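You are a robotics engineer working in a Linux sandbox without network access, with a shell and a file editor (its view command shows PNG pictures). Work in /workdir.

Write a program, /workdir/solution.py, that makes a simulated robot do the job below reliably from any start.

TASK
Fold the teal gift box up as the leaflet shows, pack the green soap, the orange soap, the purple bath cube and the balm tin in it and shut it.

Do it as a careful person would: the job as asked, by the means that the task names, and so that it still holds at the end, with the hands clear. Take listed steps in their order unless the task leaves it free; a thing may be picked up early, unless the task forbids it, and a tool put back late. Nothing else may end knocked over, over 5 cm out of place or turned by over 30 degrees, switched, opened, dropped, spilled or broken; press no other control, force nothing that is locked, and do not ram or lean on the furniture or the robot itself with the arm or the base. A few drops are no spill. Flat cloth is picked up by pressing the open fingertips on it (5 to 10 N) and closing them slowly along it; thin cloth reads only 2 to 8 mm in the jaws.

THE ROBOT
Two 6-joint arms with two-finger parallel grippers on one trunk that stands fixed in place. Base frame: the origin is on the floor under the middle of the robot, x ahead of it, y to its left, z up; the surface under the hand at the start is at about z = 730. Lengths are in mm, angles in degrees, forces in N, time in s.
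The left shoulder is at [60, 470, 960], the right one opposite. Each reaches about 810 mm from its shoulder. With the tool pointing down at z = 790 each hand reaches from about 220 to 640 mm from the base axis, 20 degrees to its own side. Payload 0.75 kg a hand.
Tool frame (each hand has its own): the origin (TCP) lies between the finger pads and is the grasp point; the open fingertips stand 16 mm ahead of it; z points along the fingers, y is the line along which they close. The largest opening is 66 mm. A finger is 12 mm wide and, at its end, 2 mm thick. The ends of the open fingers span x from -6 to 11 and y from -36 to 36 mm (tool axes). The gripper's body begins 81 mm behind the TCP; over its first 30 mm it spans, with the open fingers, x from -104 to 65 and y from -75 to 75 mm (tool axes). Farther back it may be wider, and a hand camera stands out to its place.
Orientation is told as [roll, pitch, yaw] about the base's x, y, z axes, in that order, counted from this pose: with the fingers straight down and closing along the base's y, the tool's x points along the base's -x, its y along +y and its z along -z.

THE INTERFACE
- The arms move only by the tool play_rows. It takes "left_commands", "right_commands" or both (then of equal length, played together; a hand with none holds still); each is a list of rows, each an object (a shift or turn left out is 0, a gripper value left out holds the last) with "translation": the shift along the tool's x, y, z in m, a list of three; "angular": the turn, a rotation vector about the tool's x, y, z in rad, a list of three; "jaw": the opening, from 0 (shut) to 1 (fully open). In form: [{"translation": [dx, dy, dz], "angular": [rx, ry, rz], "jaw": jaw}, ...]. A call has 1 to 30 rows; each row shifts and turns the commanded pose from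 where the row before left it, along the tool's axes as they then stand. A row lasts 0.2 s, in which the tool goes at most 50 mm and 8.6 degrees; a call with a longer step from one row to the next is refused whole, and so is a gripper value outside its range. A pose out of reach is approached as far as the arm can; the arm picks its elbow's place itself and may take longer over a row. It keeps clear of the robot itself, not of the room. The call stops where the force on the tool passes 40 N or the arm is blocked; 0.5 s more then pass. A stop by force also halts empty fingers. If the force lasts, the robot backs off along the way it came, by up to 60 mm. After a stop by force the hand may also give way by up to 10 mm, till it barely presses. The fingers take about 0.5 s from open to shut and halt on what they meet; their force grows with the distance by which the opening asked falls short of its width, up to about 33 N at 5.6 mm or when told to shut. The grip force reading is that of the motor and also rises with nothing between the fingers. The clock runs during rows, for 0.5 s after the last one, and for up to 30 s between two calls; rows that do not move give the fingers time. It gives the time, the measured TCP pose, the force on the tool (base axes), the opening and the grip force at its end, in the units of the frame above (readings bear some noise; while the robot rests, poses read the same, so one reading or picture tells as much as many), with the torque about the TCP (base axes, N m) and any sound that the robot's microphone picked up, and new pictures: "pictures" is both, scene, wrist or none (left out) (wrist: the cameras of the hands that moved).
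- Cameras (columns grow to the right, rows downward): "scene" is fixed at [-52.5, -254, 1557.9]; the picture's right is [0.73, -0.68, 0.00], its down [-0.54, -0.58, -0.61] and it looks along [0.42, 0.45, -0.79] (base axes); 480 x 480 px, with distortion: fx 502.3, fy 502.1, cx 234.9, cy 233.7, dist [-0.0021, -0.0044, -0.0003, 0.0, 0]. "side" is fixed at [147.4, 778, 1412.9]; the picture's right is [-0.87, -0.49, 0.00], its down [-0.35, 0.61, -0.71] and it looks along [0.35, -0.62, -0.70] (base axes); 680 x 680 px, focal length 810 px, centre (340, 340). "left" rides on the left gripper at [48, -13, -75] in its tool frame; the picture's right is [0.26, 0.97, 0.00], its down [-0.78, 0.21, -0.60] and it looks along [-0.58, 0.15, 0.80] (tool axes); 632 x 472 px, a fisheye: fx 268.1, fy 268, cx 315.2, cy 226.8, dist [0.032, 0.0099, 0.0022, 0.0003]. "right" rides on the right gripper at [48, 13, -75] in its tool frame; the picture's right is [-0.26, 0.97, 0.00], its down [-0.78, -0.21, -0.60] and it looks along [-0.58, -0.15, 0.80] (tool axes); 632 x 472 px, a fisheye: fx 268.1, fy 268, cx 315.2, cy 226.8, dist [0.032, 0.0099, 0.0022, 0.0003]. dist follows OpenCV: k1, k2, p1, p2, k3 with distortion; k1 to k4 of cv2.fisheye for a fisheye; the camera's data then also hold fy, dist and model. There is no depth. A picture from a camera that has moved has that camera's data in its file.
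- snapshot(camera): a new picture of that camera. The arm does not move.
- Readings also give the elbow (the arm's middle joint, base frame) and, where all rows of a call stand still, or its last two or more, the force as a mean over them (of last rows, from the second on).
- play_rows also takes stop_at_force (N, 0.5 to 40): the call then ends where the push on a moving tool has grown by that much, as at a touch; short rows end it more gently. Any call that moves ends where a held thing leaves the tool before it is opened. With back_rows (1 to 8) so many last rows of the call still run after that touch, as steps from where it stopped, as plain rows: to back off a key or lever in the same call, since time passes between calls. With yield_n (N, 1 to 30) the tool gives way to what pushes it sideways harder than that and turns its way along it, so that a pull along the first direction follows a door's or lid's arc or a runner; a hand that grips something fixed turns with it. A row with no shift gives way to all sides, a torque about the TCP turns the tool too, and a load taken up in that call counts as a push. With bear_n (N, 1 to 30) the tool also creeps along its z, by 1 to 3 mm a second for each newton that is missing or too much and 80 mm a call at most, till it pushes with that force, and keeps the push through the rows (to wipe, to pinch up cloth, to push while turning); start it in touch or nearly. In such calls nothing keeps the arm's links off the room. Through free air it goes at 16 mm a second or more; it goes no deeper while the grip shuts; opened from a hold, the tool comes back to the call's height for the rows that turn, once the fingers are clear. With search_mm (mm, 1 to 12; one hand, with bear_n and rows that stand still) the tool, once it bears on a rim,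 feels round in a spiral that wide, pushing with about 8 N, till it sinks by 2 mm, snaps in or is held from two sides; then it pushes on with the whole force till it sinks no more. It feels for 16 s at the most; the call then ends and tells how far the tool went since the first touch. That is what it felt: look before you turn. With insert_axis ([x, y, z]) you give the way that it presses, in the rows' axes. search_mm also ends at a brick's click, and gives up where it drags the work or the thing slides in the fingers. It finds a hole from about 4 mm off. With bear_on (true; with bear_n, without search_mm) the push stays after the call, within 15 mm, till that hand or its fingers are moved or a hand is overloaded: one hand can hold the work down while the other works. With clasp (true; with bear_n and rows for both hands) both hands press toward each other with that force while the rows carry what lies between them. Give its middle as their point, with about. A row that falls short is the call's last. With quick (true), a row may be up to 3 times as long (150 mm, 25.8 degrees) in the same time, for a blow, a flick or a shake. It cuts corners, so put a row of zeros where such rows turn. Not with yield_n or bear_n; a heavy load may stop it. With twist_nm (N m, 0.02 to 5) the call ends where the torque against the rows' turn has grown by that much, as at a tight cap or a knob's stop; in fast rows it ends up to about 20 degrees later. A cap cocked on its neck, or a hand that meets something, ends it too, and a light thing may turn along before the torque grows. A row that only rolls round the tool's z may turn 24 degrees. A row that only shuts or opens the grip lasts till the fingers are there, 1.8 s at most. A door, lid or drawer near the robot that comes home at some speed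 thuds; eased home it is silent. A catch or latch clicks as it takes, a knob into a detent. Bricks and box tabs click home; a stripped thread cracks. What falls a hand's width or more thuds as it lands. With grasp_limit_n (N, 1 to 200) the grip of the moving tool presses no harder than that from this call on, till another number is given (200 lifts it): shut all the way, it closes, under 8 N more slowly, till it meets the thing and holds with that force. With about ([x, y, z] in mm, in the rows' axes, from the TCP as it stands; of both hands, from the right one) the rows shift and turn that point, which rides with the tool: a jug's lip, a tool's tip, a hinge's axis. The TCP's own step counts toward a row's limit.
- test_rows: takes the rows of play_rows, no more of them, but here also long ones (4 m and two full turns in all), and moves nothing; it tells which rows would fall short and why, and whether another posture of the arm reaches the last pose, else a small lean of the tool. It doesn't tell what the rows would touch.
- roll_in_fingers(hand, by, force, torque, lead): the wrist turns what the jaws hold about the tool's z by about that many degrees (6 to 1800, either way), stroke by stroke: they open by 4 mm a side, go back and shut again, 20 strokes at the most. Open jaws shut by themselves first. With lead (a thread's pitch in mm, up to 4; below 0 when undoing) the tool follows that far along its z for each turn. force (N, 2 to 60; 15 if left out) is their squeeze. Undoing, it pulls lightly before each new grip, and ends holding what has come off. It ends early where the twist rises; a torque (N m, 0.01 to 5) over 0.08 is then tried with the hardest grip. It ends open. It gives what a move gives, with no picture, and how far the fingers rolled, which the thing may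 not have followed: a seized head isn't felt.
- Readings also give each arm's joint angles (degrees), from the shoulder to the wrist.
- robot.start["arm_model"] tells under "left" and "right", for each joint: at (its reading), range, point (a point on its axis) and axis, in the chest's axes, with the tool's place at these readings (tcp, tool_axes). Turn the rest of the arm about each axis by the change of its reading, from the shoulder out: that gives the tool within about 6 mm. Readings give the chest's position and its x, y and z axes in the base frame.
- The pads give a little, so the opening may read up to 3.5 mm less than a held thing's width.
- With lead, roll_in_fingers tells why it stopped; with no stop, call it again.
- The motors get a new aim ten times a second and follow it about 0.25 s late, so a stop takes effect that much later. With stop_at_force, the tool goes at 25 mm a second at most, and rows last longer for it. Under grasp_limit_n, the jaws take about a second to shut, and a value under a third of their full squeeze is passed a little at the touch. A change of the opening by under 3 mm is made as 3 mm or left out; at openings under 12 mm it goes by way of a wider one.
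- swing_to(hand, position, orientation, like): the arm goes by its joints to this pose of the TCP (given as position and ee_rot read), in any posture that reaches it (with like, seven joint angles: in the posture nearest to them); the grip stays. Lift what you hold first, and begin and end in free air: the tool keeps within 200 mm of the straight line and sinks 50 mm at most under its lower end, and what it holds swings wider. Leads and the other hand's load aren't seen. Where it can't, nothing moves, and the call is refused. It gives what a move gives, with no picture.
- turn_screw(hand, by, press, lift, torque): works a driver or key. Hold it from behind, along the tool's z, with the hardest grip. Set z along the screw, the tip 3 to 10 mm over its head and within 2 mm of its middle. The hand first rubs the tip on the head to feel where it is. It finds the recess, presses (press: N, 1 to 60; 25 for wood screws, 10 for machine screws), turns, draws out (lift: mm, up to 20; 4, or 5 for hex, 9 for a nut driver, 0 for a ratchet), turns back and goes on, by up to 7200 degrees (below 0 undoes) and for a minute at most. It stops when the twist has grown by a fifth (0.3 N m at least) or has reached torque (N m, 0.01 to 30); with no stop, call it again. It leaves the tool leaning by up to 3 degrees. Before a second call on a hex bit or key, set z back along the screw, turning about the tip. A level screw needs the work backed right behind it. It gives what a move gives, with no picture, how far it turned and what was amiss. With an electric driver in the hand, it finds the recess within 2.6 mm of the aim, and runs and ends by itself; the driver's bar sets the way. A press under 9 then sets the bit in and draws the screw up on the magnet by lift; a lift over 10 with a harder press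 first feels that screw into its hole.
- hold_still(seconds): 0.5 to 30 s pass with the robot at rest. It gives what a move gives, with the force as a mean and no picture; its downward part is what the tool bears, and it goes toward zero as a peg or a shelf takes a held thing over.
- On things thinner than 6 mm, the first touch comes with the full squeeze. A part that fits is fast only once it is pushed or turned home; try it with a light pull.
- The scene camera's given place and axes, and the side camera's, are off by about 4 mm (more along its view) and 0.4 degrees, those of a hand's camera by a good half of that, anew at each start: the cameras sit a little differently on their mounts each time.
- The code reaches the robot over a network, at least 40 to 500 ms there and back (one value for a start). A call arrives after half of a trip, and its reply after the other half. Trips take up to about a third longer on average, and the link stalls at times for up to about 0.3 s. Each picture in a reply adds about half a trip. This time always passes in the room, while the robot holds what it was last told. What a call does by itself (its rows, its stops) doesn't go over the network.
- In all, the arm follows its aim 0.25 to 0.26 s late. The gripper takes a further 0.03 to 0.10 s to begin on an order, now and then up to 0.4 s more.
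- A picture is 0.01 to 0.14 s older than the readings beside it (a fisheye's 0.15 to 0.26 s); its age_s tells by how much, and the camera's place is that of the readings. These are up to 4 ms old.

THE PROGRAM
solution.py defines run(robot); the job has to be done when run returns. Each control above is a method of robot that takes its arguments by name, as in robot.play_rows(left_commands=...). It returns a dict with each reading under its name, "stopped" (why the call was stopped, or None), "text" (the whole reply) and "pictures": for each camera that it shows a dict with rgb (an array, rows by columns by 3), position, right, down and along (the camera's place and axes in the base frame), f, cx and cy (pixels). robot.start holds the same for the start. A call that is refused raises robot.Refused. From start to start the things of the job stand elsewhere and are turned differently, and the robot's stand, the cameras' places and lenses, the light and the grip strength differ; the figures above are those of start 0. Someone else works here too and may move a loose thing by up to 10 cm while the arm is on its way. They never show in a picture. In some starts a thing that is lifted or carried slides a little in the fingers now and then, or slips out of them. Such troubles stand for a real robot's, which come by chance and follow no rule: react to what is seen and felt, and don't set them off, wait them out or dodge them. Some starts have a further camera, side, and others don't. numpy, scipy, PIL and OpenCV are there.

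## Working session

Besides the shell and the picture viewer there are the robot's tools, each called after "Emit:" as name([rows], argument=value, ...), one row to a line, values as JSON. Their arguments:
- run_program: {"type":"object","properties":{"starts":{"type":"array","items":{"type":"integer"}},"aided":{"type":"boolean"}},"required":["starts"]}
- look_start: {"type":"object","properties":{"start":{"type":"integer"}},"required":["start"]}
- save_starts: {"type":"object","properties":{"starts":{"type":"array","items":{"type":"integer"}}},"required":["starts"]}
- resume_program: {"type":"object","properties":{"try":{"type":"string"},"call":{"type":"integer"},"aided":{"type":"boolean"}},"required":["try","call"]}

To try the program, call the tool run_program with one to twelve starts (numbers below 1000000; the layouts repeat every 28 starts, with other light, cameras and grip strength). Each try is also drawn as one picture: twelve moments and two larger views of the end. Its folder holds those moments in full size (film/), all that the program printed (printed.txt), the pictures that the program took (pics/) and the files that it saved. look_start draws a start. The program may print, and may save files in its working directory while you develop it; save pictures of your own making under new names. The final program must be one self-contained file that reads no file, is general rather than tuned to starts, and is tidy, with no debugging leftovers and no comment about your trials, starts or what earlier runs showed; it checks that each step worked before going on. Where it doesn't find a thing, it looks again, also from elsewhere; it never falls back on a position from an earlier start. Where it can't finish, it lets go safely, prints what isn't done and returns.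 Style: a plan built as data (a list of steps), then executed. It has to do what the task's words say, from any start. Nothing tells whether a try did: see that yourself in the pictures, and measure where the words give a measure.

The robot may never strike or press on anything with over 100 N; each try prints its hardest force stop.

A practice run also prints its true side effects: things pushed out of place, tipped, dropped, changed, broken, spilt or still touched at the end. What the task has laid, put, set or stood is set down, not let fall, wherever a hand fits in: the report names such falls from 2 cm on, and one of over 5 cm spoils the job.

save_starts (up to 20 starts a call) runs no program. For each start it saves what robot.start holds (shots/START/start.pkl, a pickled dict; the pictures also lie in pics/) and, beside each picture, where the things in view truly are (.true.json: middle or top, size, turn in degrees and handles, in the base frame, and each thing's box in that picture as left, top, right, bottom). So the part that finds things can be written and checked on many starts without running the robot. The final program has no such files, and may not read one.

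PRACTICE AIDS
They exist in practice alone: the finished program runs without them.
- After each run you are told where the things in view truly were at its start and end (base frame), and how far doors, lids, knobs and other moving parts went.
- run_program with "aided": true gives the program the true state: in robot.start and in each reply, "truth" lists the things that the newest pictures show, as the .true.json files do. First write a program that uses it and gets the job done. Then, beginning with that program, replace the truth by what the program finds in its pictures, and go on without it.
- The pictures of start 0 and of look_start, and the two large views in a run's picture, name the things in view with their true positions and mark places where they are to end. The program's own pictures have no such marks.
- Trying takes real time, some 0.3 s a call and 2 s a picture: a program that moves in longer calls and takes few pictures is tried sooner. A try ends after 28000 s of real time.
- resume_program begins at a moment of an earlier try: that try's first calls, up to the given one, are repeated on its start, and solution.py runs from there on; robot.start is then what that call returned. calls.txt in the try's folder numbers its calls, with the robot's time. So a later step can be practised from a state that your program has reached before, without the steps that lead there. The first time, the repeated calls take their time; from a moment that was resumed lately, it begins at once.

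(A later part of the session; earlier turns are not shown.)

```bash
cd /workdir; cat src/g_handling.py src/h_folding.py
```

```text
PARKED = {LEFT: tool(330, 430, 930), RIGHT: tool(310, -290, 930)}
SIDES = ("right side", "left side")
LEANS = {(flip, pitch): 4 * abs(pitch) for flip in (0, 180) for pitch in (0, 13, -13, 20, -20)}

# Where the box's middle has to lie for each kind of work: the best place, the ranges of x and y,
# and points in the box's frame where a hand needs room on the table.
STATIONS = {
    "sides": ((422, 235), (402, 450), (170, 320), [(165, 0), (-165, 0)]),
    "ears": ((395, 230), (365, 425), (190, 285), [(-55, -185), (74, -185)]),
    "front": ((335, 205), (315, 350), (175, 235), [(-50, -165), (0, -165)]),
    "wings": ((422, 175), (402, 450), (120, 240), [(160, 186), (0, 292)]),
    "packing": ((335, 105), (310, 355), (80, 175), [(-70, -70)]),
}


def over(y, z, flip, pitch=0.0, roll=0.0, opening=0.0):
    """In a crease's frame: jaws that close across the crease, the inner finger's tip at y and z."""
    return shift(0, y, z) @ turn(X, roll) @ shift(y=opening / 2) @ turn(Y, pitch) @ turn(Z, flip) @ DOWN


def park(rig, hand, height=130.0):
    if norm(rig.goal(hand)[:3, 3] - PARKED[hand][:3, 3]) > 30:
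        rig.travel(hand, PARKED[hand], height, jaw=OPEN)


def hover(rig, hand, point, height, yaw=0.0, lean=0.0):
    """Takes the hand's camera to a height over a point, or as near to it as the arm can."""
    shoulder = rig.arms[hand].chain.shoulder[:2]
    for nearer in np.arange(0, 0.6, 0.04):
        place = point + nearer * (shoulder + (330, 0) - point)
        pose = shift(*place, TABLE + height) @ turn(Z, yaw) @ tool(48, 0, 0, 0, 0, lean)
        if rig.reach(hand, [pose]):
            return rig.travel(hand, pose, height, jaw=OPEN)
    raise Failed(f"the {hand} camera can't be taken there")


def inspect(rig, y=0.0, height=165.0):
    """Measures the box from above; where it isn't found, looks again from higher up and searches more widely."""
    world = rig.world
    for higher, yaw, mm, degrees in ((0, 0, 0, 0), (40, 25, 14, 5), (80, -25, 35, 10), (80, 60, 35, 15)):
        world.loosen(mm, degrees)
        world.doubt(mm / 2, *(panel for panel in NAMES[1:] if world.spread(panel) > 2))
        hover(rig, LEFT, apply(world.box(), (0, y, 0))[:2], height + higher, yaw)
        view = rig.look(LEFT)
        if view:
            return view
    raise Failed("the box isn't found")


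def approach(rig, hand, pose, jaw, height=100.0):
    """Takes the hand to pose() and looks from there; a box that isn't as expected is searched for first."""
    rig.world.loosen(1.5, 0.5)
    rig.travel(hand, pose(), height, jaw)
    if not rig.look(hand) and hand == LEFT and not rig.arms[RIGHT].push.any():
        rig.world.loosen(6, 2)
        inspect(rig, height=max(165.0, height))
        rig.travel(hand, pose(), height, jaw)
        rig.look(hand)


def hold(rig, hand, place, press, above=30.0, height=100.0):
    """Holds the box down with the shut fingertips at a place in its frame."""
    world = rig.world
    approach(rig, hand, lambda: world.box() @ shift(z=above) @ place, OPEN, height)
    rig.stay(hand, jaw=0, hold=0, grasp_limit_n=200)
    rig.settle(hand, lambda: world.box() @ shift(z=8) @ place)
    rig.move(hand, world.box() @ place, step=4, push=-press * Z, hold=2)


def grip_card(rig, hand, force=200):
    rig.stay(hand, jaw=0, hold=0 if force > 30 else 3, grasp_limit_n=force)
    if rig.arms[hand].width > 5:
        raise Failed("the jaws didn't shut on the card")


def pinch(rig, panel, flip, pitch=0.0):
    """Straddles a raised panel, scoops it upright and grips it; gives the grip's pose in the crease's frame."""
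    world, length = rig.world, LENGTH[panel]

    def straddle():
        """The panel's free edge, the fingertips' height, and the inner fingertip's place and the opening."""
        _, out, top = polar(length, max(world.angle(panel), 12))
        low = max(3.0, top - 21 + 1.5 * (54 - length) / 2)
        foot = out * low / top
        opening = np.clip(abs(out - foot) + 14, 24, OPEN)
        return top, low, (out + foot - opening) / 2, opening

    def above():
        top, _, inner, opening = straddle()
        return world.crease(panel) @ over(inner, top + 25, flip, pitch, 0, opening)

    def around():
        _, low, inner, opening = straddle()
        return world.crease(panel) @ over(inner, low, flip, pitch, 0, opening)

    approach(rig, LEFT, above, straddle()[3])
    rig.move(LEFT, above(), jaw=straddle()[3], grasp_limit_n=200)
    rig.settle(LEFT, around, look=world.angle(panel) < 60)
    crease, angle, depth = world.crease(panel), max(world.angle(panel), 12), straddle()[0] - straddle()[1]
    poses, jaws = [], []
    for a in [angle] * 2 + list(steps(angle, 85, 6)) if angle < 80 else []:
        _, out, top = polar(length, a)
        gap = depth * cos(a) / sin(a)
        poses.append(crease @ over(out - gap, top - depth, flip, pitch, 0, gap))
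        jaws.append(max(0.0, gap - 3))
    grip = over(0, length - depth, flip, pitch)
    rig.follow(LEFT, poses + [crease @ grip] * 2, jaw=jaws + [0, 0])
    grip_card(rig, LEFT)
    return grip


def crowding(rig, points, places):
    """By how many mm points of the box's frame come too near to other things, with the box at each of the places."""
    flat = (points[:, :2] @ (1, 1j)) * np.exp(1j * np.radians(places[..., 2:])) + (places[..., :2] @ (1, 1j))[..., None]
    cells = (np.stack([flat.real, flat.imag], -1) - GRID[0, 0]) / CELL
    room = sample(rig.clearance, cells[..., ::-1].clip(0, vec(*rig.clearance.shape[::-1]) - 1))
    room = np.where(points[:, 2] > 10, np.minimum(room, flat.real - 170), room)
    return np.maximum(0, 14 - room.min(-1))


def footprint(rig):
    return edge_points(placed_panels(np.eye(4), rig.world.x[ANGLES]))[::6]


def better_place(rig, station):
    """Where the box should be moved for a kind of work, or None if it lies well enough."""
    best, xs, ys, needed = STATIONS[station]
    points = np.vstack([footprint(rig), [(x, y, 0) for x, y in needed]])
    places = np.array([(x, y, 0) for x in np.linspace(xs[0] + 12, xs[1] - 10, 4) for y in np.arange(ys[0] + 10, ys[1] - 5, 5)])
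    crowded = crowding(rig, points, places)
    choice = (6 * crowded + norm(places[:, :2] - best)).argmin()
    now = rig.world.x[BOX]
    inside = xs[0] < now[0] < xs[1] and ys[0] < now[1] < ys[1] and abs(wrap(now[2])) < 6
    near = station != "packing" or norm(now - places[choice]) < 14
    return None if inside and near and crowding(rig, points, now[None])[0] < crowded[choice] + 9 else places[choice]


def free_way(rig, goal, handle):
    """Poses that take the box to a place past the other things, with its point handle well within the arm's reach."""
    start, middle = rig.world.x[BOX], 48j
    share, ways, detours = np.linspace(0, 1, 41), [], []
    first, last = (place[0] + 1j * place[1] + middle * np.exp(1j * np.radians(place[2])) for place in (start, goal))
    spin = wrap(goal[2] - start[2])
    for spin in [spin] + [spin - 360 * np.sign(spin)] * int(abs(spin) > 140):
        for timing in ((0, 1), (0.3, 1), (0, 0.7), (0.3, 0.7)):
            yaw = start[2] + np.interp(share, timing, (0, spin))
            for bow in (x + 1j * y for x in range(-120, 121, 20) for y in range(-120, 121, 30)):
                centre = first + (last - first) * share + bow * np.minimum(1, 1.3 * sin(180 * share))
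                centre = centre - middle * np.exp(1j * np.radians(yaw))
                ways.append(np.stack([centre.real, centre.imag, yaw], 1))
                detours.append(abs(bow) + 10 * (timing != (0, 1)))
    ways = np.array(ways)
    crowded = crowding(rig, footprint(rig), ways[:, ::2])
    hand = ways[..., :2] @ (1, 1j) + (handle[:2] @ (1, 1j)) * np.exp(1j * np.radians(ways[..., 2]))
    strain = np.maximum(abs(hand - rig.arms[LEFT].chain.shoulder[:2] @ (1, 1j)) - 560, 280 - hand.real).clip(0)
    way = ways[(crowded.max(1) + 2 * crowded.mean(1) + strain.max(1) + 0.03 * np.array(detours)).argmin()]
    progress = np.r_[0, np.cumsum(norm(np.diff(way, axis=0) * (1, 1, 3)) + 1e-6)]
    return [lying(*(np.interp(done, progress, part) for part in way.T)) for done in steps(0, progress[-1], 12)]


def carry(rig, goal):
    """Takes the box by a raised side and slides it toward a place."""
    world = rig.world
    side = SIDES[0] if world.angle(SIDES[0]) > 60 else max(SIDES, key=world.angle)
    way, crease = free_way(rig, goal, CREASE[INDEX[side]][:3, 3]), CREASE[INDEX[side]]
    ends = {flip: rig.reach(LEFT, [pose @ crease @ over(0, 33, flip) for pose in [world.box()] + way]) for flip in (0, 180)}
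    flip = max(ends, key=lambda flip: len(ends[flip]) - 0.001 * abs(ends[flip][-1][5]) if ends[flip] else -1)
    before = world.angle(side)
    grip = crease @ pinch(rig, side, flip)
    way = [shift(z=1.5) @ pose @ grip for pose in free_way(rig, goal, crease[:3, 3])]
    rig.play(LEFT, rig.reach(LEFT, way, rig.arms[LEFT].aim), hold=1)
    world.put(rig.tip(LEFT) @ inverse(grip), 7, 3)
    world.expect(side, max(before, 48), 8 if before < 70 else 2)
    rig.release(LEFT, OPEN if before < 70 else 26)
    rig.withdraw(LEFT)


def make_room(rig, station, y=0.0):
    """Brings the box to where a kind of work can be done, unless it is there."""
    for _ in range(4):
        goal = better_place(rig, station)
        if goal is None:
            return
        carry(rig, goal)
        inspect(rig, y)
    raise Failed("the box doesn't stay where it is put")


def slide(rig, goal):
    """Drags the flat blank toward a place with the fingertips pressed on it."""
    world, place = rig.world, tool(0, 0, CARD / 2, -rig.world.x[2])
    hold(rig, LEFT, place, 9)
    move = vec(*goal, 0) - vec(*world.x[:2], 0)
    rig.move(LEFT, shift(*move * min(1, 60 / norm(move))) @ rig.goal(LEFT), step=12, push=-9 * Z, hold=1)
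    world.put(rig.tip(LEFT) @ inverse(place), 9, 3)
    rig.withdraw(LEFT)


def survey(rig):
    """Finds the blank, learns the left arm's errors from it and maps what else stands on the table."""
    world = rig.world
    for hand in HANDS:
        park(rig, hand, 200)
    views = rig.fixed_views()
    seen, place = find_blank(views)
    if seen < 0.6:
        hover(rig, LEFT, vec(400, 220), 270)
        seen, place = find_blank(views + [rig.view(LEFT)])
    if seen < 0.5:
        raise Failed("the blank isn't found")
    world.put(lying(*place), 0, 0)
    items = [find_item(views, item)[1] for item in ITEMS]
    for offset, height, yaw, lean in (((0, 40), 170, 0, 0), ((-20, 0), 120, 80, 15), ((20, 90), 120, -80, -15)):
        hover(rig, LEFT, apply(world.box(), (*offset, 0))[:2], height, yaw, lean)
        views.append(rig.look(LEFT) or inspect(rig))
    rig.clearance = map_clearance(views, world.box(), items)


def acquaint_right(rig):
    """Learns the right arm's errors from a few looks at the box."""
    park(rig, LEFT)
    for place in (tool(0, -260, 170, 90, -10, -20), tool(-60, -250, 120, 45, -10, -25), tool(-40, -220, 100, 0, -15, -25)):
        rig.travel(RIGHT, rig.world.box() @ place, 150, jaw=OPEN)
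        rig.look(RIGHT)
LIFTED = 17.0  # From this angle on a finger gets behind a panel.
FRONT = ("front wall", "wall top", "inner wall")


def spring_back(angle):
    """Where a crease comes to rest after it has been held at an angle."""
    return 0.59 * angle - 2


def lever_stance(rig, panel, overbend=None):
    """How the jaws take a panel for levering: its crease, the free edge, the inner tip's distance, the opening and the rolls."""
    world, length = rig.world, LENGTH[panel]
    crease, angle = world.crease(panel), world.angle(panel)
    if panel == "inner wall":
        crease, angle = world.box() @ CREASE[INDEX[panel]], angle + 1.1 * world.angle("wall top")
    _, out, top = polar(length, np.clip(angle, 0, 90))
    play = 4.5 if top < 2 else 6.0
    back = min(OPEN - out - play, 10 if top < 2 else 30)
    rolls = np.arange(15, 37.0 if angle > 35 else 47.0)
    reached = 90 + rolls + np.degrees(np.arcsin(back * cos(rolls) / length))
    roll = rolls[np.abs(reached - (overbend or 180)).argmin()]
    return crease, top, back, back + out + play, np.clip(0.6 * top - 2.7, -1.5, 2.5), roll


def lever_poses(rig, panel, flip, pitch, overbend=None):
    crease, _, back, opening, _, roll = lever_stance(rig, panel, overbend)
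    return [crease @ over(-back, CARD / 2, flip, pitch, r, opening) for r in np.linspace(0, roll, 5)]


def lever(rig, panel, overbend=None):
    """Raises a panel with one fingertip planted inside its crease and the other behind its free edge.

    The jaws roll over the planted tip. Given an angle to overbend to, they then shut on the panel.
    """
    world, length = rig.world, LENGTH[panel]
    flip, pitch = rig.easiest(LEFT, LEANS, lambda lean: lever_poses(rig, panel, *lean, overbend))

    def hovering(height):
        crease, top, back, opening, tilt, _ = lever_stance(rig, panel, overbend)
        return crease @ over(-back, 6 if height is None else top + height, flip, pitch, tilt, opening)

    approach(rig, LEFT, lambda: hovering(25), lever_stance(rig, panel)[3])
    rig.move(LEFT, hovering(25), jaw=lever_stance(rig, panel)[3], grasp_limit_n=200)
    rig.settle(LEFT, lambda: hovering(None), 1.3, look=True)
    crease, top, back, opening, tilt, roll = lever_stance(rig, panel, overbend)
    flat, inner = top < 2, 1 if flip else -1

    def planted(width, r, z=CARD / 2):
        return crease @ over(-back, z, flip, pitch, r, width)

    landing = dict(push=-14 * Z, finger=0 if flat else inner * opening / 2)
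    rig.move(LEFT, planted(opening, tilt), step=2, hold=1, jaw=opening, **landing)
    if flat:
        rig.stay(LEFT, jaw=length + back - 4, hold=0, grasp_limit_n=18, **landing)
    rolls = np.r_[tilt, steps(tilt, roll, 4)]
    contact = max(top - opening * sin(tilt), 1) + back * sin(rolls)
    gaps = np.maximum(np.sqrt((length ** 2 - contact ** 2).clip(0)) + back * cos(rolls), back / cos(roll) + 5)
    world.loosen(7, 2.5)
    world.expect(panel, max(world.angle(panel), 12) + 8, 14)
    rig.follow(LEFT, list(map(planted, gaps, rolls)), jaw=gaps - (12 if top < 15 else 3),
               push=-14 * Z, finger=inner * gaps[-1] / 2, grasp_limit_n=8)
    width = gaps[-1]
    if overbend and contact[-1] > 0.72 * length:
        wedge = 90 - roll - np.degrees(np.arcsin(back * cos(roll) / length))
        widths = steps(width, back * sin(wedge) / sin(wedge + roll) + CARD, 4)
        width = widths[-1]
        world.expect(panel, spring_back(180 - wedge), 8)
        rig.follow(LEFT, [planted(w, roll) for w in widths], jaw=np.r_[widths[:-1], 0],
                   push=-12 * Z, finger=inner * width / 2, grasp_limit_n=20, hold=2)
        rig.wait(5)
    widths = steps(width, OPEN, 14)
    easing = [planted(w, roll - 10 * (k + 1) / len(widths), 6) for k, w in enumerate(widths)]
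    rig.follow(LEFT, [planted(width, roll, 3), planted(width, roll, 5)] + easing, jaw=[None, None, *widths], grasp_limit_n=200)
    rig.release(LEFT, OPEN)
    rig.move(LEFT, crease @ over(-back - 5, length + 20, flip, pitch, roll / 2, OPEN))


def bend(rig, panel, angle):
< truncated lines 303-314 >
... 8)])
    rig.release(LEFT, 24 if angle > 130 else OPEN)
    rig.withdraw(LEFT)


def lift_a_side(rig):
    """Levers up whichever side is better reached, so that the blank can be taken by it."""
    efforts = {}
    for side in SIDES:
        outside = apply(CREASE[INDEX[side]], [(0, LENGTH[side] + 8, 0)])
        efforts[side] = (min(cost + rig.effort(LEFT, lever_poses(rig, side, *lean)) for lean, cost in LEANS.items())
                         + 20 * crowding(rig, outside, rig.world.x[None, BOX])[0] - 5 * rig.world.angle(side))
    side = min(efforts, key=efforts.get)
    if np.isfinite(efforts[side]):
        lever(rig, side)
    else:
        slide(rig, STATIONS["sides"][0])
    inspect(rig)


def stand_up(rig, panel, rest, station):
    """One stroke toward leaving a panel standing at about the angle rest."""
    y = 0.8 * min(CREASE[INDEX[panel]][1, 3], 170)
    make_room(rig, station, y)
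    angle, needed = rig.world.angle(panel), (rest + 2) / 0.59
    if angle < LIFTED:
        lever(rig, panel)
    elif angle < 68:
        bend(rig, panel, min(needed, 147))
    else:
        lever(rig, panel, needed + 4)
    inspect(rig, y)


def turn_ear(rig, ear):
    """Pinches an ear from above and swings it in, well past square."""
    world, side, hinge = rig.world, PANELS[ear][0], CREASE[INDEX[ear]]
    right, back = np.sign(hinge[:2, 3])

    def at(angle, depth=20.0, level=True):
        grip = frame([right * back * Y, -back * Z * -1, -right * X], (right * (143.5 - depth), back * 90.2, 0))
        pose, foot = world.panels()[INDEX[side]] @ turn(hinge[:3, 0], angle, hinge[:3, 3]) @ grip, world.crease(side)
        tilted = turn(foot[:3, 0], 84 - world.angle(side), foot[:3, 3]) @ pose
        return tilted if level else frame(tilted[:3, :3].T, pose[:3, 3])

    approach(rig, LEFT, lambda: at(world.angle(ear), -25, False), 26)
    start = world.angle(ear)
    rig.move(LEFT, at(start, -5, False))
    rig.settle(LEFT, lambda: at(start, level=False))
    grip_card(rig, LEFT)
    world.expect(ear, 75, 25)
    world.doubt(3, side)
    world.loosen(2.5, 1.5)
    rig.follow(LEFT, [at(a) for a in steps(start, 152, 7)], hold=1)
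    rig.wait(5)
    rig.follow(LEFT, [at(a) for a in steps(152, 88, 8)])
    rig.release(LEFT, 22)
    rig.move(LEFT, at(88, -30))
    world.expect(ear, 86, 12)


def turn_ears(rig, ears, x):
    """Swings ears in while the right hand holds the blank down by its inner wall, at x."""
    world = rig.world
    make_room(rig, "ears")
    if world.looks[RIGHT] < 3:
        acquaint_right(rig)
    places = {lean: tool(x, -161, CARD / 2, 0, -9, -lean) for lean in (31, 36, 41, 46)}
    lean = rig.easiest(RIGHT, {lean: 4 * lean for lean in places}, lambda lean: [world.box() @ places[lean]])
    hold(rig, RIGHT, places[lean], 13, height=70)
    for ear in ears:
        if world.angle(ear) < 76:
            turn_ear(rig, ear)
    inspect(rig)
    rig.withdraw(RIGHT, height=70)


def at_front(rig, u, z, roll, lean=4.0, opening=0.0):
    """The right hand at the front wall, rolled toward its shoulder; its outer fingertip is u inside the crease, z over it."""
    return rig.world.box() @ tool(-25, u - 59.6, z, 0, lean, -roll) @ shift(y=opening / 2)


def hold_base(rig):
    hold(rig, LEFT, tool(0, 25, CARD / 2, 90, 0, 26), 11, above=75, height=120)


def start_front(rig):
    """Lifts the front wall part way by the inner wall, while the left hand holds the base."""
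    world = rig.world

    def at(angle, out=33.0):
        slope = 55 + 0.12 * angle
        _, y, z = polar(53.9, angle) + polar(4.9, angle + 3) + polar(out, slope)
        return at_front(rig, -y, z, 90 - slope, 2)

    hold_base(rig)
    start = world.angle("front wall")
    approach(rig, RIGHT, lambda: at(start, 90), 64)
    rig.move(RIGHT, at(start, 55))
    rig.settle(RIGHT, lambda: at(start), 2.5)
    grip_card(rig, RIGHT)
    world.expect("front wall", 18, 9)
    world.expect("wall top", 3, 2)
    world.expect("inner wall", max(world.angle("inner wall"), 22), 9)
    world.loosen(4, 1.5)
    rig.follow(RIGHT, [at(a) for a in steps(start, 55, 7)], push=3 * Z, hold=1)
    rig.wait(4)
    rig.follow(RIGHT, [at(a) for a in steps(55, 30, 8)])
    rig.release(RIGHT, 30)
    rig.move(RIGHT, at(30, 80), jaw=OPEN)
    rig.withdraw(LEFT, height=130)
    park(rig, RIGHT)


def curl(rig):
    """Overbends the inner wall toward the base, so that it stays about square to the front wall."""
    world = rig.world

    def at(slope, flip, depth=22.0):
        wall = np.interp(slope, (105, 135), (world.angle("front wall"), 2))
        _, y, z = polar(53.9, wall) + polar(4.9, wall + 8) + polar(53 - depth, slope)
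        return world.crease("front wall") @ over(y, z, flip, 0, max(slope, 70) - 90)

    def slope():
        return sum(map(world.angle, FRONT))

    flip = rig.easiest(LEFT, {0: 0, 180: 0}, lambda flip: [at(a, flip) for a in (70, 90, 115, 145)])
    approach(rig, LEFT, lambda: at(slope(), flip, -20), 44, 120)
    rig.settle(LEFT, lambda: at(slope(), flip))
    grip_card(rig, LEFT)
    there, back = steps(slope(), 145, 5), steps(145, 110, 6)
    world.expect("inner wall", 72, 12)
    world.doubt(6, "front wall")
    world.loosen(6, 2.5)
    rig.follow(LEFT, [at(a, flip) for a in there], push=-Z, hold=1)
    rig.wait(5)
    rig.follow(LEFT, [at(a, flip) for a in back])
    rig.release(LEFT, 22)
    rig.follow(LEFT, line(rig.goal(LEFT), at(110, flip, -25)))
    rig.withdraw(LEFT, height=140)


def roll_over(rig):
    """The right hand pushes the front wall up, reaches over it and draws the inner wall down against it."""
    world, inward, wide, upright = rig.world, rig.world.box()[:3, 1], 50.0, 77.0

    def upper(u, z, opening=0.0):
        roll = np.interp(z, (8, 24), (32, 44))
        return at_front(rig, u - opening * cos(roll), z - opening * sin(roll), roll, 4, opening)

    def ridge(angle):
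        return -58 * cos(angle), 58 * sin(angle)

    def outside(z, angle):
        return -z * cos(angle) / sin(angle) - CARD / 2

    def drawing(slope):
        """The outer finger rests on the front wall and the upper one on the inner wall, which is at this slope."""
        angle, out = np.interp(slope, (-60, -10), (86, upright)), np.interp(slope, (-70, -30, 0, 30), (31, 32, 35, 42))
        roll, lean = np.interp(slope, (-70, -30, 0), (20, 34, 44)), np.interp(slope, (-70, 0), (-20, 4))
        u, z = ridge(angle) + (polar(out, slope) + polar(2, slope + 90))[1:]
        low = 25.0
        for _ in range(4):
            opening = (u - outside(low, angle)) / cos(roll)
            low = z - opening * sin(roll)
        return at_front(rig, outside(low, angle), low, roll, lean, opening), opening

    hold_base(rig)
    approach(rig, RIGHT, lambda: upper(-110, 70), OPEN, 110)
    rig.stay(RIGHT, jaw=0, hold=0, grasp_limit_n=200)
    start = min(world.angle("front wall"), upright - 10)
    u, low = ridge(start)[0], max(ridge(start)[1] - 12, 8)
    rig.move(RIGHT, upper(u - 40, low + 20))
    rig.settle(RIGHT, lambda: upper(u - 22, low))
    for panel, angle, spread in zip(FRONT, (60, 15, 85), (25, 12, 20)):
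        world.expect(panel, angle, spread)
    angles = steps(start, upright - 5, 4)
    widths = [np.clip(1.6 * (a - 38), 0, wide) * (a > 45.5) for a in angles]
    rig.move(RIGHT, upper(u - 4, low), step=6)
    rig.follow(RIGHT, [upper(ridge(a)[0] - 1, max(low, ridge(a)[1] - 10), w) for a, w in zip(angles, widths)],
               jaw=widths, push=inward)
    rig.follow(RIGHT, [upper(u, z, wide) for u, z in ((-19, 52), (-19, 60), (-19, 68), (-14, 75), (-6, 80), (3, 83))],
               jaw=wide, hold=1)
    rig.move(RIGHT, at_front(rig, outside(46, upright), 46, 44, 4, wide), step=5, push=inward, hold=1)
    for slopes in np.array_split(steps(30, -68, 5), 4):
        poses, widths = zip(*map(drawing, slopes))
        rig.follow(RIGHT, poses, jaw=widths, push=-2 * Z, hold=1)
    rig.stay(RIGHT, jaw=0, hold=2)
    rig.withdraw(LEFT)
    if not 3 < rig.arms[RIGHT].width < 10:
        raise Failed("the inner wall wasn't caught")
    pull = np.clip(world.x[1] - 150, 0, 70)
    while pull > 0 and crowding(rig, vec(*[(x, -60 - pull, 0) for x in range(-90, 91, 30)]), world.x[None, BOX])[0] > 8:
        pull -= 5
    rig.move(RIGHT, shift(*-pull * inward) @ rig.goal(RIGHT), step=8, push=-2 * Z, hold=1)
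    world.put(shift(*-pull * inward) @ world.box(), 5, 2)
    rig.move(RIGHT, clamp(rig, -20), swing=3, push=-3 * Z, hold=2)


def clamp(rig, lean, z=24.0, opening=6.0):
    """The right hand astride the rolled wall, as upright as its reach allows."""
    def at(roll):
        return at_front(rig, 2.25 - opening / 2, z, roll, lean, opening)

    return at(rig.easiest(RIGHT, {roll: 12 * roll for roll in range(3, 25, 3)}, lambda roll: [at(roll)]))


def clamp_again(rig):
    """Takes the rolled wall between the right fingers from above."""
    approach(rig, RIGHT, lambda: shift(*10 * rig.world.box()[:3, 1]) @ clamp(rig, -20, 85, 50), 50)
    rig.settle(RIGHT, lambda: shift(*14 * rig.world.box()[:3, 1]) @ clamp(rig, -20, 24, 50))
    rig.move(RIGHT, clamp(rig, -20), step=5, jaw=0, hold=3)


def press_tabs(rig):
    """With the inner wall held in lightly, one left fingertip presses the wall's top until the tabs click home."""
    world, clicks = rig.world, rig.clicks
    for panel, angle in zip(FRONT, (90, 55, 125)):
        world.expect(panel, angle, 2)
    for panel in NAMES[1:5]:
        world.expect(panel, 89, 1)
    rig.stay(RIGHT, jaw=12, hold=1)
    rig.move(RIGHT, turn(world.box()[:3, 1], -11, rig.goal(RIGHT)[:3, 3]) @ rig.goal(RIGHT), swing=3)
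    rig.stay(RIGHT, jaw=0, hold=4, grasp_limit_n=5, push=-Z)
    place = tool(72, -56, 54, 90, 8, 18) @ shift(y=-34)
    world.loosen(4, 2)
    approach(rig, LEFT, lambda: world.box() @ shift(10, 30, 40) @ place, OPEN, 150)
    rig.settle(LEFT, lambda: world.box() @ shift(z=12) @ place, 1.3)
    for force in (8, 14, 20, 25, 28):
        rig.move(LEFT, world.box() @ place, push=-force * Z, finger=34, hold=4)
        if rig.clicks > clicks:
            break
    rig.release(RIGHT, 24)
    rig.move(LEFT, shift(z=5) @ rig.tip(LEFT), step=3)
    rig.move(LEFT, shift(0, 40, 50) @ rig.goal(LEFT))
    rig.withdraw(RIGHT)
    world.loosen(5, 2)
    for panel, angle, spread in zip(FRONT, (75, 35, 100), (20, 12, 15)):
        world.expect(panel, *((90, 0.5) if rig.clicks else (angle, spread)))
    park(rig, RIGHT)


def fold_front(rig):
    """One stroke toward a front wall that is up, rolled over and locked."""
    wall, top, inner = map(rig.world.angle, FRONT)
    if wall + top + inner < LIFTED + 1:
        park(rig, RIGHT)
        lever(rig, "inner wall")
    elif wall > 75:
        clamp_again(rig)
        press_tabs(rig)
    else:
        make_room(rig, "front")
        if wall < 13:
            start_front(rig)
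        elif top + inner < 62:
            curl(rig)
        else:
            rig.clicks = 0
            roll_over(rig)
            press_tabs(rig)
    inspect(rig, -10)


def hold_front(rig):
    """The right hand holds the box down by the top of its front wall."""
    places = {(yaw, lean): tool(-70, -56.5, 54.5, yaw, lean, -47) for yaw in (167, 180, 193) for lean in (3, 10)}
    choice = rig.easiest(RIGHT, dict.fromkeys(places, 0), lambda option: [rig.world.box() @ shift(z=z) @ places[option] for z in (30, 0)])
    hold(rig, RIGHT, places[choice], 10)


def raise_back(rig):
    """Swings the back wall and the lid upright by a wing; they stay about half way up."""
    world = rig.world

    def at(angle, out=0.0):
        return world.box() @ turn(X, angle, 59.6 * Y) @ tool(87.3, 183, 30, 90, 0, 42 + angle / 9) @ shift(z=-out)

    make_room(rig, "packing")
    park(rig, LEFT)
    hold_front(rig)
    start = world.angle("back wall")
    approach(rig, LEFT, lambda: at(start, 50), 40, 110 + 2 * start)
    rig.settle(LEFT, lambda: at(start, 22))
    rig.move(LEFT, at(start), step=8, hold=1)
    grip_card(rig, LEFT, 12)
    world.expect("back wall", 36, 14)
    world.doubt(2, "lid", "right lid wing")
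    world.loosen(3, 1.5)
    rig.follow(LEFT, [at(a) for a in steps(start, 89, 5)], hold=1)
    rig.wait(4)
    rig.follow(LEFT, [at(a) for a in steps(89, 48, 6)])
    rig.release(LEFT, 26)
    rig.move(LEFT, at(48, 55))
    rig.withdraw(RIGHT)
    inspect(rig, 70, 200)


def shut_lid(rig):
    """Pushes the lid over from behind, folds its flap under between the fingers and presses it in."""
    world, x, span = rig.world, 58.0, 45.0

    def behind(angle):
        """The shut tips on the lid's back, with the lid at this angle from the table."""
        point = (vec(x, 59.6, 0) + polar(53.9, min(angle, 90)) + polar(np.interp(angle, (50, 80, 140), (105, 90, 67)), angle)
                 + polar(np.interp(angle, (40, 90, 140), (14, 3, 1)), angle - 90))
        return world.box() @ tool(*point, 0, 0, np.interp(angle, (90, 140), (50, 44)))

    def astride(lid, roll, opening):
        """The rear fingertip on the lid, span from its end; the jaws rolled forward from the lid's plane."""
        point = vec(x, 59.6, 53.9) + polar(LENGTH["lid"] - span, 90 + lid) + polar(CARD / 2, lid)
        return world.box() @ shift(*point) @ turn(X, lid + roll - 90) @ shift(y=-opening / 2) @ DOWN

    def folding(flap):
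        """Roll and opening that put the front fingertip on the flap at this angle."""
        _, along, under = span * Y + CARD / 2 * Z + polar(27, flap) + polar(CARD / 2, flap - 90)
        return np.degrees(np.arctan2(under, along)), np.hypot(along, under)

    park(rig, LEFT, 220)
    hold_front(rig)
    start = min(world.angle("back wall") + world.angle("lid"), 135)
    rig.travel(LEFT, shift(*world.box()[:3, :3] @ (35 * Y + polar(14, start - 90))) @ behind(start), 220, jaw=0)
    rig.move(LEFT, behind(start), step=10)
    world.expect("back wall", 80, 20)
    world.expect("lid", 45, 25)
    world.loosen(4, 2)
    rig.follow(LEFT, [behind(a) for a in steps(start, 140, 5)], hold=1)
    widths = [14, 28, 42, 56, OPEN]
    rig.follow(LEFT, [astride(50, -4, w) for w in widths], jaw=widths, hold=1)
    rolls, widths = zip((2, OPEN), (8, OPEN), (14, OPEN), *map(folding, steps(50, 112, 8)))
    rig.follow(LEFT, [astride(50, r, w) for r, w in zip(rolls, widths)], jaw=widths, hold=1)
    holder = rig.goal(RIGHT)
    rig.follow(RIGHT, [shift(*world.box()[:3, :3] @ way) @ holder for way in ((0, 0, 1), (0, -5, 2), (0, -11, 1), (0, -11, -10))])
    roll, width = rolls[-1], widths[-1]
    rig.follow(LEFT, [astride(lid, roll, width) for lid in steps(50, 71, 3)], hold=1)
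    rig.follow(LEFT, [astride(71, r, width + 12) for r in steps(roll, -4, 6)], jaw=width + 12, hold=1)
    rig.move(RIGHT, rig.goal(RIGHT) @ shift(z=-50))
    park(rig, RIGHT)
    rig.follow(LEFT, [astride(lid, -4, width + 12) for lid in steps(71, 90, 4)], hold=2)
    world.expect("back wall", 89, 3)
    world.expect("lid", 85, 15)
    world.expect("lid flap", 85, 10)
    rig.withdraw(LEFT, height=170)
    rig.wait(3)
    inspect(rig, -40, 200)
```

```bash
cd /workdir; cat src/i_packing.py src/z_plan.py
```

```text
# Where each item goes in the box, and how far the hand may lean over the front wall there.
SLOTS = {"purple bath cube": (-38, 32, 42), "balm tin": (38, 32, 42), "green soap": (-38, -19, 24), "orange soap": (38, -19, 24)}


def rim(item):
    """Points round an item's top face and their outward normals, as complex numbers."""
    length, width = ITEMS[item]
    if item == "balm tin":
        normals = np.exp(2j * np.pi * np.arange(24) / 24)
        return normals * width / 2, normals
    shares = np.linspace(-0.8, 0.8, 6)
    points = np.r_[length / 2 + 0.5j * width * shares, length / 2 * shares + 0.5j * width]
    normals = np.repeat([1, 1j], 6)
    return np.r_[points, -points], np.r_[normals, -normals]


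def fit_item(views, item, near, floor, reach=30):
    """Place and turn of an item near a point, from its colour and the edges of its top, and how well it fits."""
    half, (points, normals) = reach + 45, rim(item)
    grid = near + np.stack(np.meshgrid(*[np.arange(-half, half + 1.0)] * 2), -1)
    colours, slopes = [], []
    for view in views:
        colours.append(cv2.GaussianBlur(from_above(view, likeness(view[0], item), floor + ITEM_HEIGHT * 0.6, grid), (0, 0), 2))
        rgb = np.dstack([from_above(view, np.log(view[0].rgb[..., k] + 20), floor + ITEM_HEIGHT, grid) for k in range(3)])
        rgb = cv2.GaussianBlur(rgb, (0, 0), 1.0)
        slopes.append(np.dstack([cv2.Sobel(rgb, -1, 1, 0), cv2.Sobel(rgb, -1, 0, 1)]) / 8)
    colour, moves, best = np.mean(colours, 0), np.arange(-reach, reach + 1), (-1.0, None)

    def shifted(image, point):
        return image[np.ix_(half + round(point.imag) + moves, half + round(point.real) + moves)]

    for yaw in range(0, 1 if item == "balm tin" else 90 if item == "purple bath cube" else 180, 3):
        score = 0
        for point, normal in zip(points * np.exp(1j * np.radians(yaw)), normals * np.exp(1j * np.radians(yaw))):
            score = score + shifted(colour, 0.65 * point) - shifted(colour, point + 7 * normal)
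            for slope in slopes:
                part = shifted(slope, point)
                score = score + np.tanh(norm(part[..., :3] * normal.real + part[..., 3:] * normal.imag) / 0.12) / len(slopes)
        if score.max() / len(points) > best[0]:
            row, column = np.unravel_index(score.argmax(), score.shape)
            best = (score.max() / len(points), vec(near[0] + moves[column], near[1] + moves[row], yaw))
    return best


def item_grip(turned, lean):
    """In an item's frame, on its underside: jaws across its width, leaning about their closing line."""
    return turn(Z, turned) @ shift(-8 * sin(lean), 0, 2 + 4.8 * sin(abs(lean))) @ turn(Y, lean) @ DOWN


def plan_transfer(rig, item, place, hands):
    """The hand and its poses for taking an item at a place and for setting it down in its slot."""
    x, y, most = SLOTS[item]
    turns = range(0, 360, {"balm tin": 30, "purple bath cube": 90}.get(item, 180))
    best = (np.inf,)
    for hand in hands:
        for lean in np.arange(0, most + 1, 6.0):
            for side in (1, -1):
                setting = rig.world.box() @ shift(x, y, CARD / 2) @ item_grip(-90 * side, side * lean)
                cost = 6 * lean + rig.effort(hand, [shift(z=70) @ setting, setting])
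                for turned in turns if cost < best[0] else ():
                    taking = lying(*place) @ item_grip(turned, side * lean)
                    total = cost + rig.effort(hand, [shift(z=70) @ taking, taking])
                    if total < best[0]:
                        best = (total, hand, item_grip(turned, side * lean), shift(x, y, CARD / 2) @ item_grip(-90 * side, side * lean))
    if len(best) == 1:
        raise Failed(f"neither arm can take the {item} to the box")
    return best[1:]


def locate(rig, item):
    """Finds an item on the table, from the fixed cameras and from the right hand."""
    views = rig.fixed_views()
    clear, point = find_item(views, item)
    for spot in (point if clear > 0.12 else vec(400, -120), vec(380, -250), vec(360, 0)):
        hover(rig, RIGHT, spot + (-70, 0), 170)
        views.append(rig.view(RIGHT))
        _, point = find_item(views, item)
        fit, place = fit_item(views[-1:], item, point, TABLE + BOARD)
        if fit > 0.75:
            return place, views[-1]
    raise Failed(f"the {item} isn't found")


def pack(rig, item):
    """Takes an item, sets it down in its slot and looks whether it lies there."""
    world, width = rig.world, ITEMS[item][1]
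    park(rig, LEFT, 220)
    place, first = locate(rig, item)
    hand, grip, setting = plan_transfer(rig, item, place, HANDS)
    arm, height = rig.arms[hand], 100 if hand == RIGHT else 220
    if hand == LEFT:
        park(rig, RIGHT)
    rig.travel(hand, shift(z=60) @ lying(*place) @ grip, height, jaw=OPEN)
    fit, found = fit_item([rig.view(hand)], item, place[:2], TABLE + BOARD, 14)
    if fit < 0.75:
        raise Failed(f"the {item} isn't where it was")
    period = {"balm tin": 1, "purple bath cube": 90}.get(item, 180)
    found[2] = place[2] + (found[2] - place[2] + period / 2) % period - period / 2
    taking = lying(*found) @ grip
    rig.move(hand, shift(z=35) @ taking, jaw=width + 20, grasp_limit_n=200)
    rig.settle(hand, lambda: shift(z=14) @ taking)
    rig.move(hand, shift(z=1) @ taking, step=4, hold=2)
    rig.stay(hand, jaw=0, hold=5, grasp_limit_n=10)
    if abs(arm.width - width + 1) > 4.5:
        raise Failed(f"the {item} isn't in the jaws")
    rig.travel(hand, world.box() @ shift(z=66) @ setting, 72)
    if arm.width < width - 8:
        raise Failed(f"the {item} has slipped out")
    rig.settle(hand, lambda: world.box() @ shift(z=24) @ setting)
    rig.move(hand, world.box() @ setting, step=4, hold=2)
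    rig.release(hand, width + 13)
    rig.move(hand, shift(z=75) @ rig.goal(hand), step=15)
    rig.release(hand, OPEN)
    world.loosen(3, 1)
    view = rig.look(hand) or rig.view(hand)
    slot = apply(world.box(), (*SLOTS[item][:2], 0))[:2]
    fit, found = fit_item([view], item, slot, TABLE + CARD, 14)
    if fit > 0.6:
        rig.packed.add(item)
def at_least(angle, *panels):
    return lambda rig: all(rig.world.angle(panel) >= angle for panel in panels)


def build_plan():
    """The steps in their order: what each is, its stroke with arguments, its check, and how many strokes it may take."""
    ears, last_ear = ("right back ear", "right front ear", "left back ear"), ("left front ear",)
    return [
        ("find the blank", survey, (), lambda rig: rig.clearance is not None, 2),
        ("lift a side", lift_a_side, (), lambda rig: max(map(rig.world.angle, SIDES)) >= LIFTED, 8),
        *((f"stand up the {side}", stand_up, (side, 86, "sides"), at_least(81, side), 9) for side in SIDES),
        ("turn in three ears", turn_ears, (ears, -55), at_least(76, *ears), 4),
        ("turn in the last ear", turn_ears, (last_ear, 74), at_least(76, *last_ear), 4),
        ("roll the front wall over and lock it", fold_front, (), lambda rig: rig.clicks and rig.world.angle("wall top") > 80, 14),
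        *((f"stand up the {wing}", stand_up, (wing, 91, "wings"), at_least(86.5, wing), 10)
          for wing in ("right lid wing", "left lid wing")),
        ("stand up the lid flap", stand_up, ("lid flap", 55, "wings"), at_least(43, "lid flap"), 8),
        ("raise the back wall", raise_back, (), at_least(25, "back wall"), 3),
        *((f"pack the {item}", pack, (item,), lambda rig, item=item: item in rig.packed, 5) for item in SLOTS),
        ("shut the lid", shut_lid, (), at_least(82, "lid", "back wall"), 4),
    ]


def let_go(rig):
    """Opens any jaws that are down at the work and lifts them clear."""
    for hand, arm in rig.arms.items():
        if rig.tip(hand)[2, 3] < TABLE + 160:
            arm.forget()
            rig.stay(hand, jaw=min(OPEN, arm.width + 18), hold=2, grasp_limit_n=200)
            rig.withdraw(hand, 25, 160)


def carry_out(rig, name, stroke, arguments, done, tries):
    """Repeats a step's stroke until its check holds; tells whether it does."""
    for _ in range(tries):
        if done(rig):
            return True
        try:
            stroke(rig, *arguments)
        except (Failed, rig.robot.Refused) as trouble:
            print(f"{name}: {trouble}")
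            let_go(rig)
            if rig.clearance is not None:
                rig.world.loosen(8, 3)
                park(rig, RIGHT)
                inspect(rig, 30, 200)
    return done(rig)


def execute(rig, plan):
    for number, step in enumerate(plan):
        try:
            finished = carry_out(rig, *step)
        except (Failed, rig.robot.Refused) as trouble:
            print(f"{step[0]}: {trouble}")
            finished = False
        if not finished:
            let_go(rig)
            print("Not done:", "; ".join(name for name, *_ in plan[number:]))
            return
    print("The box is folded, packed and shut.")


def run(robot):
    execute(Rig(robot), build_plan())
```

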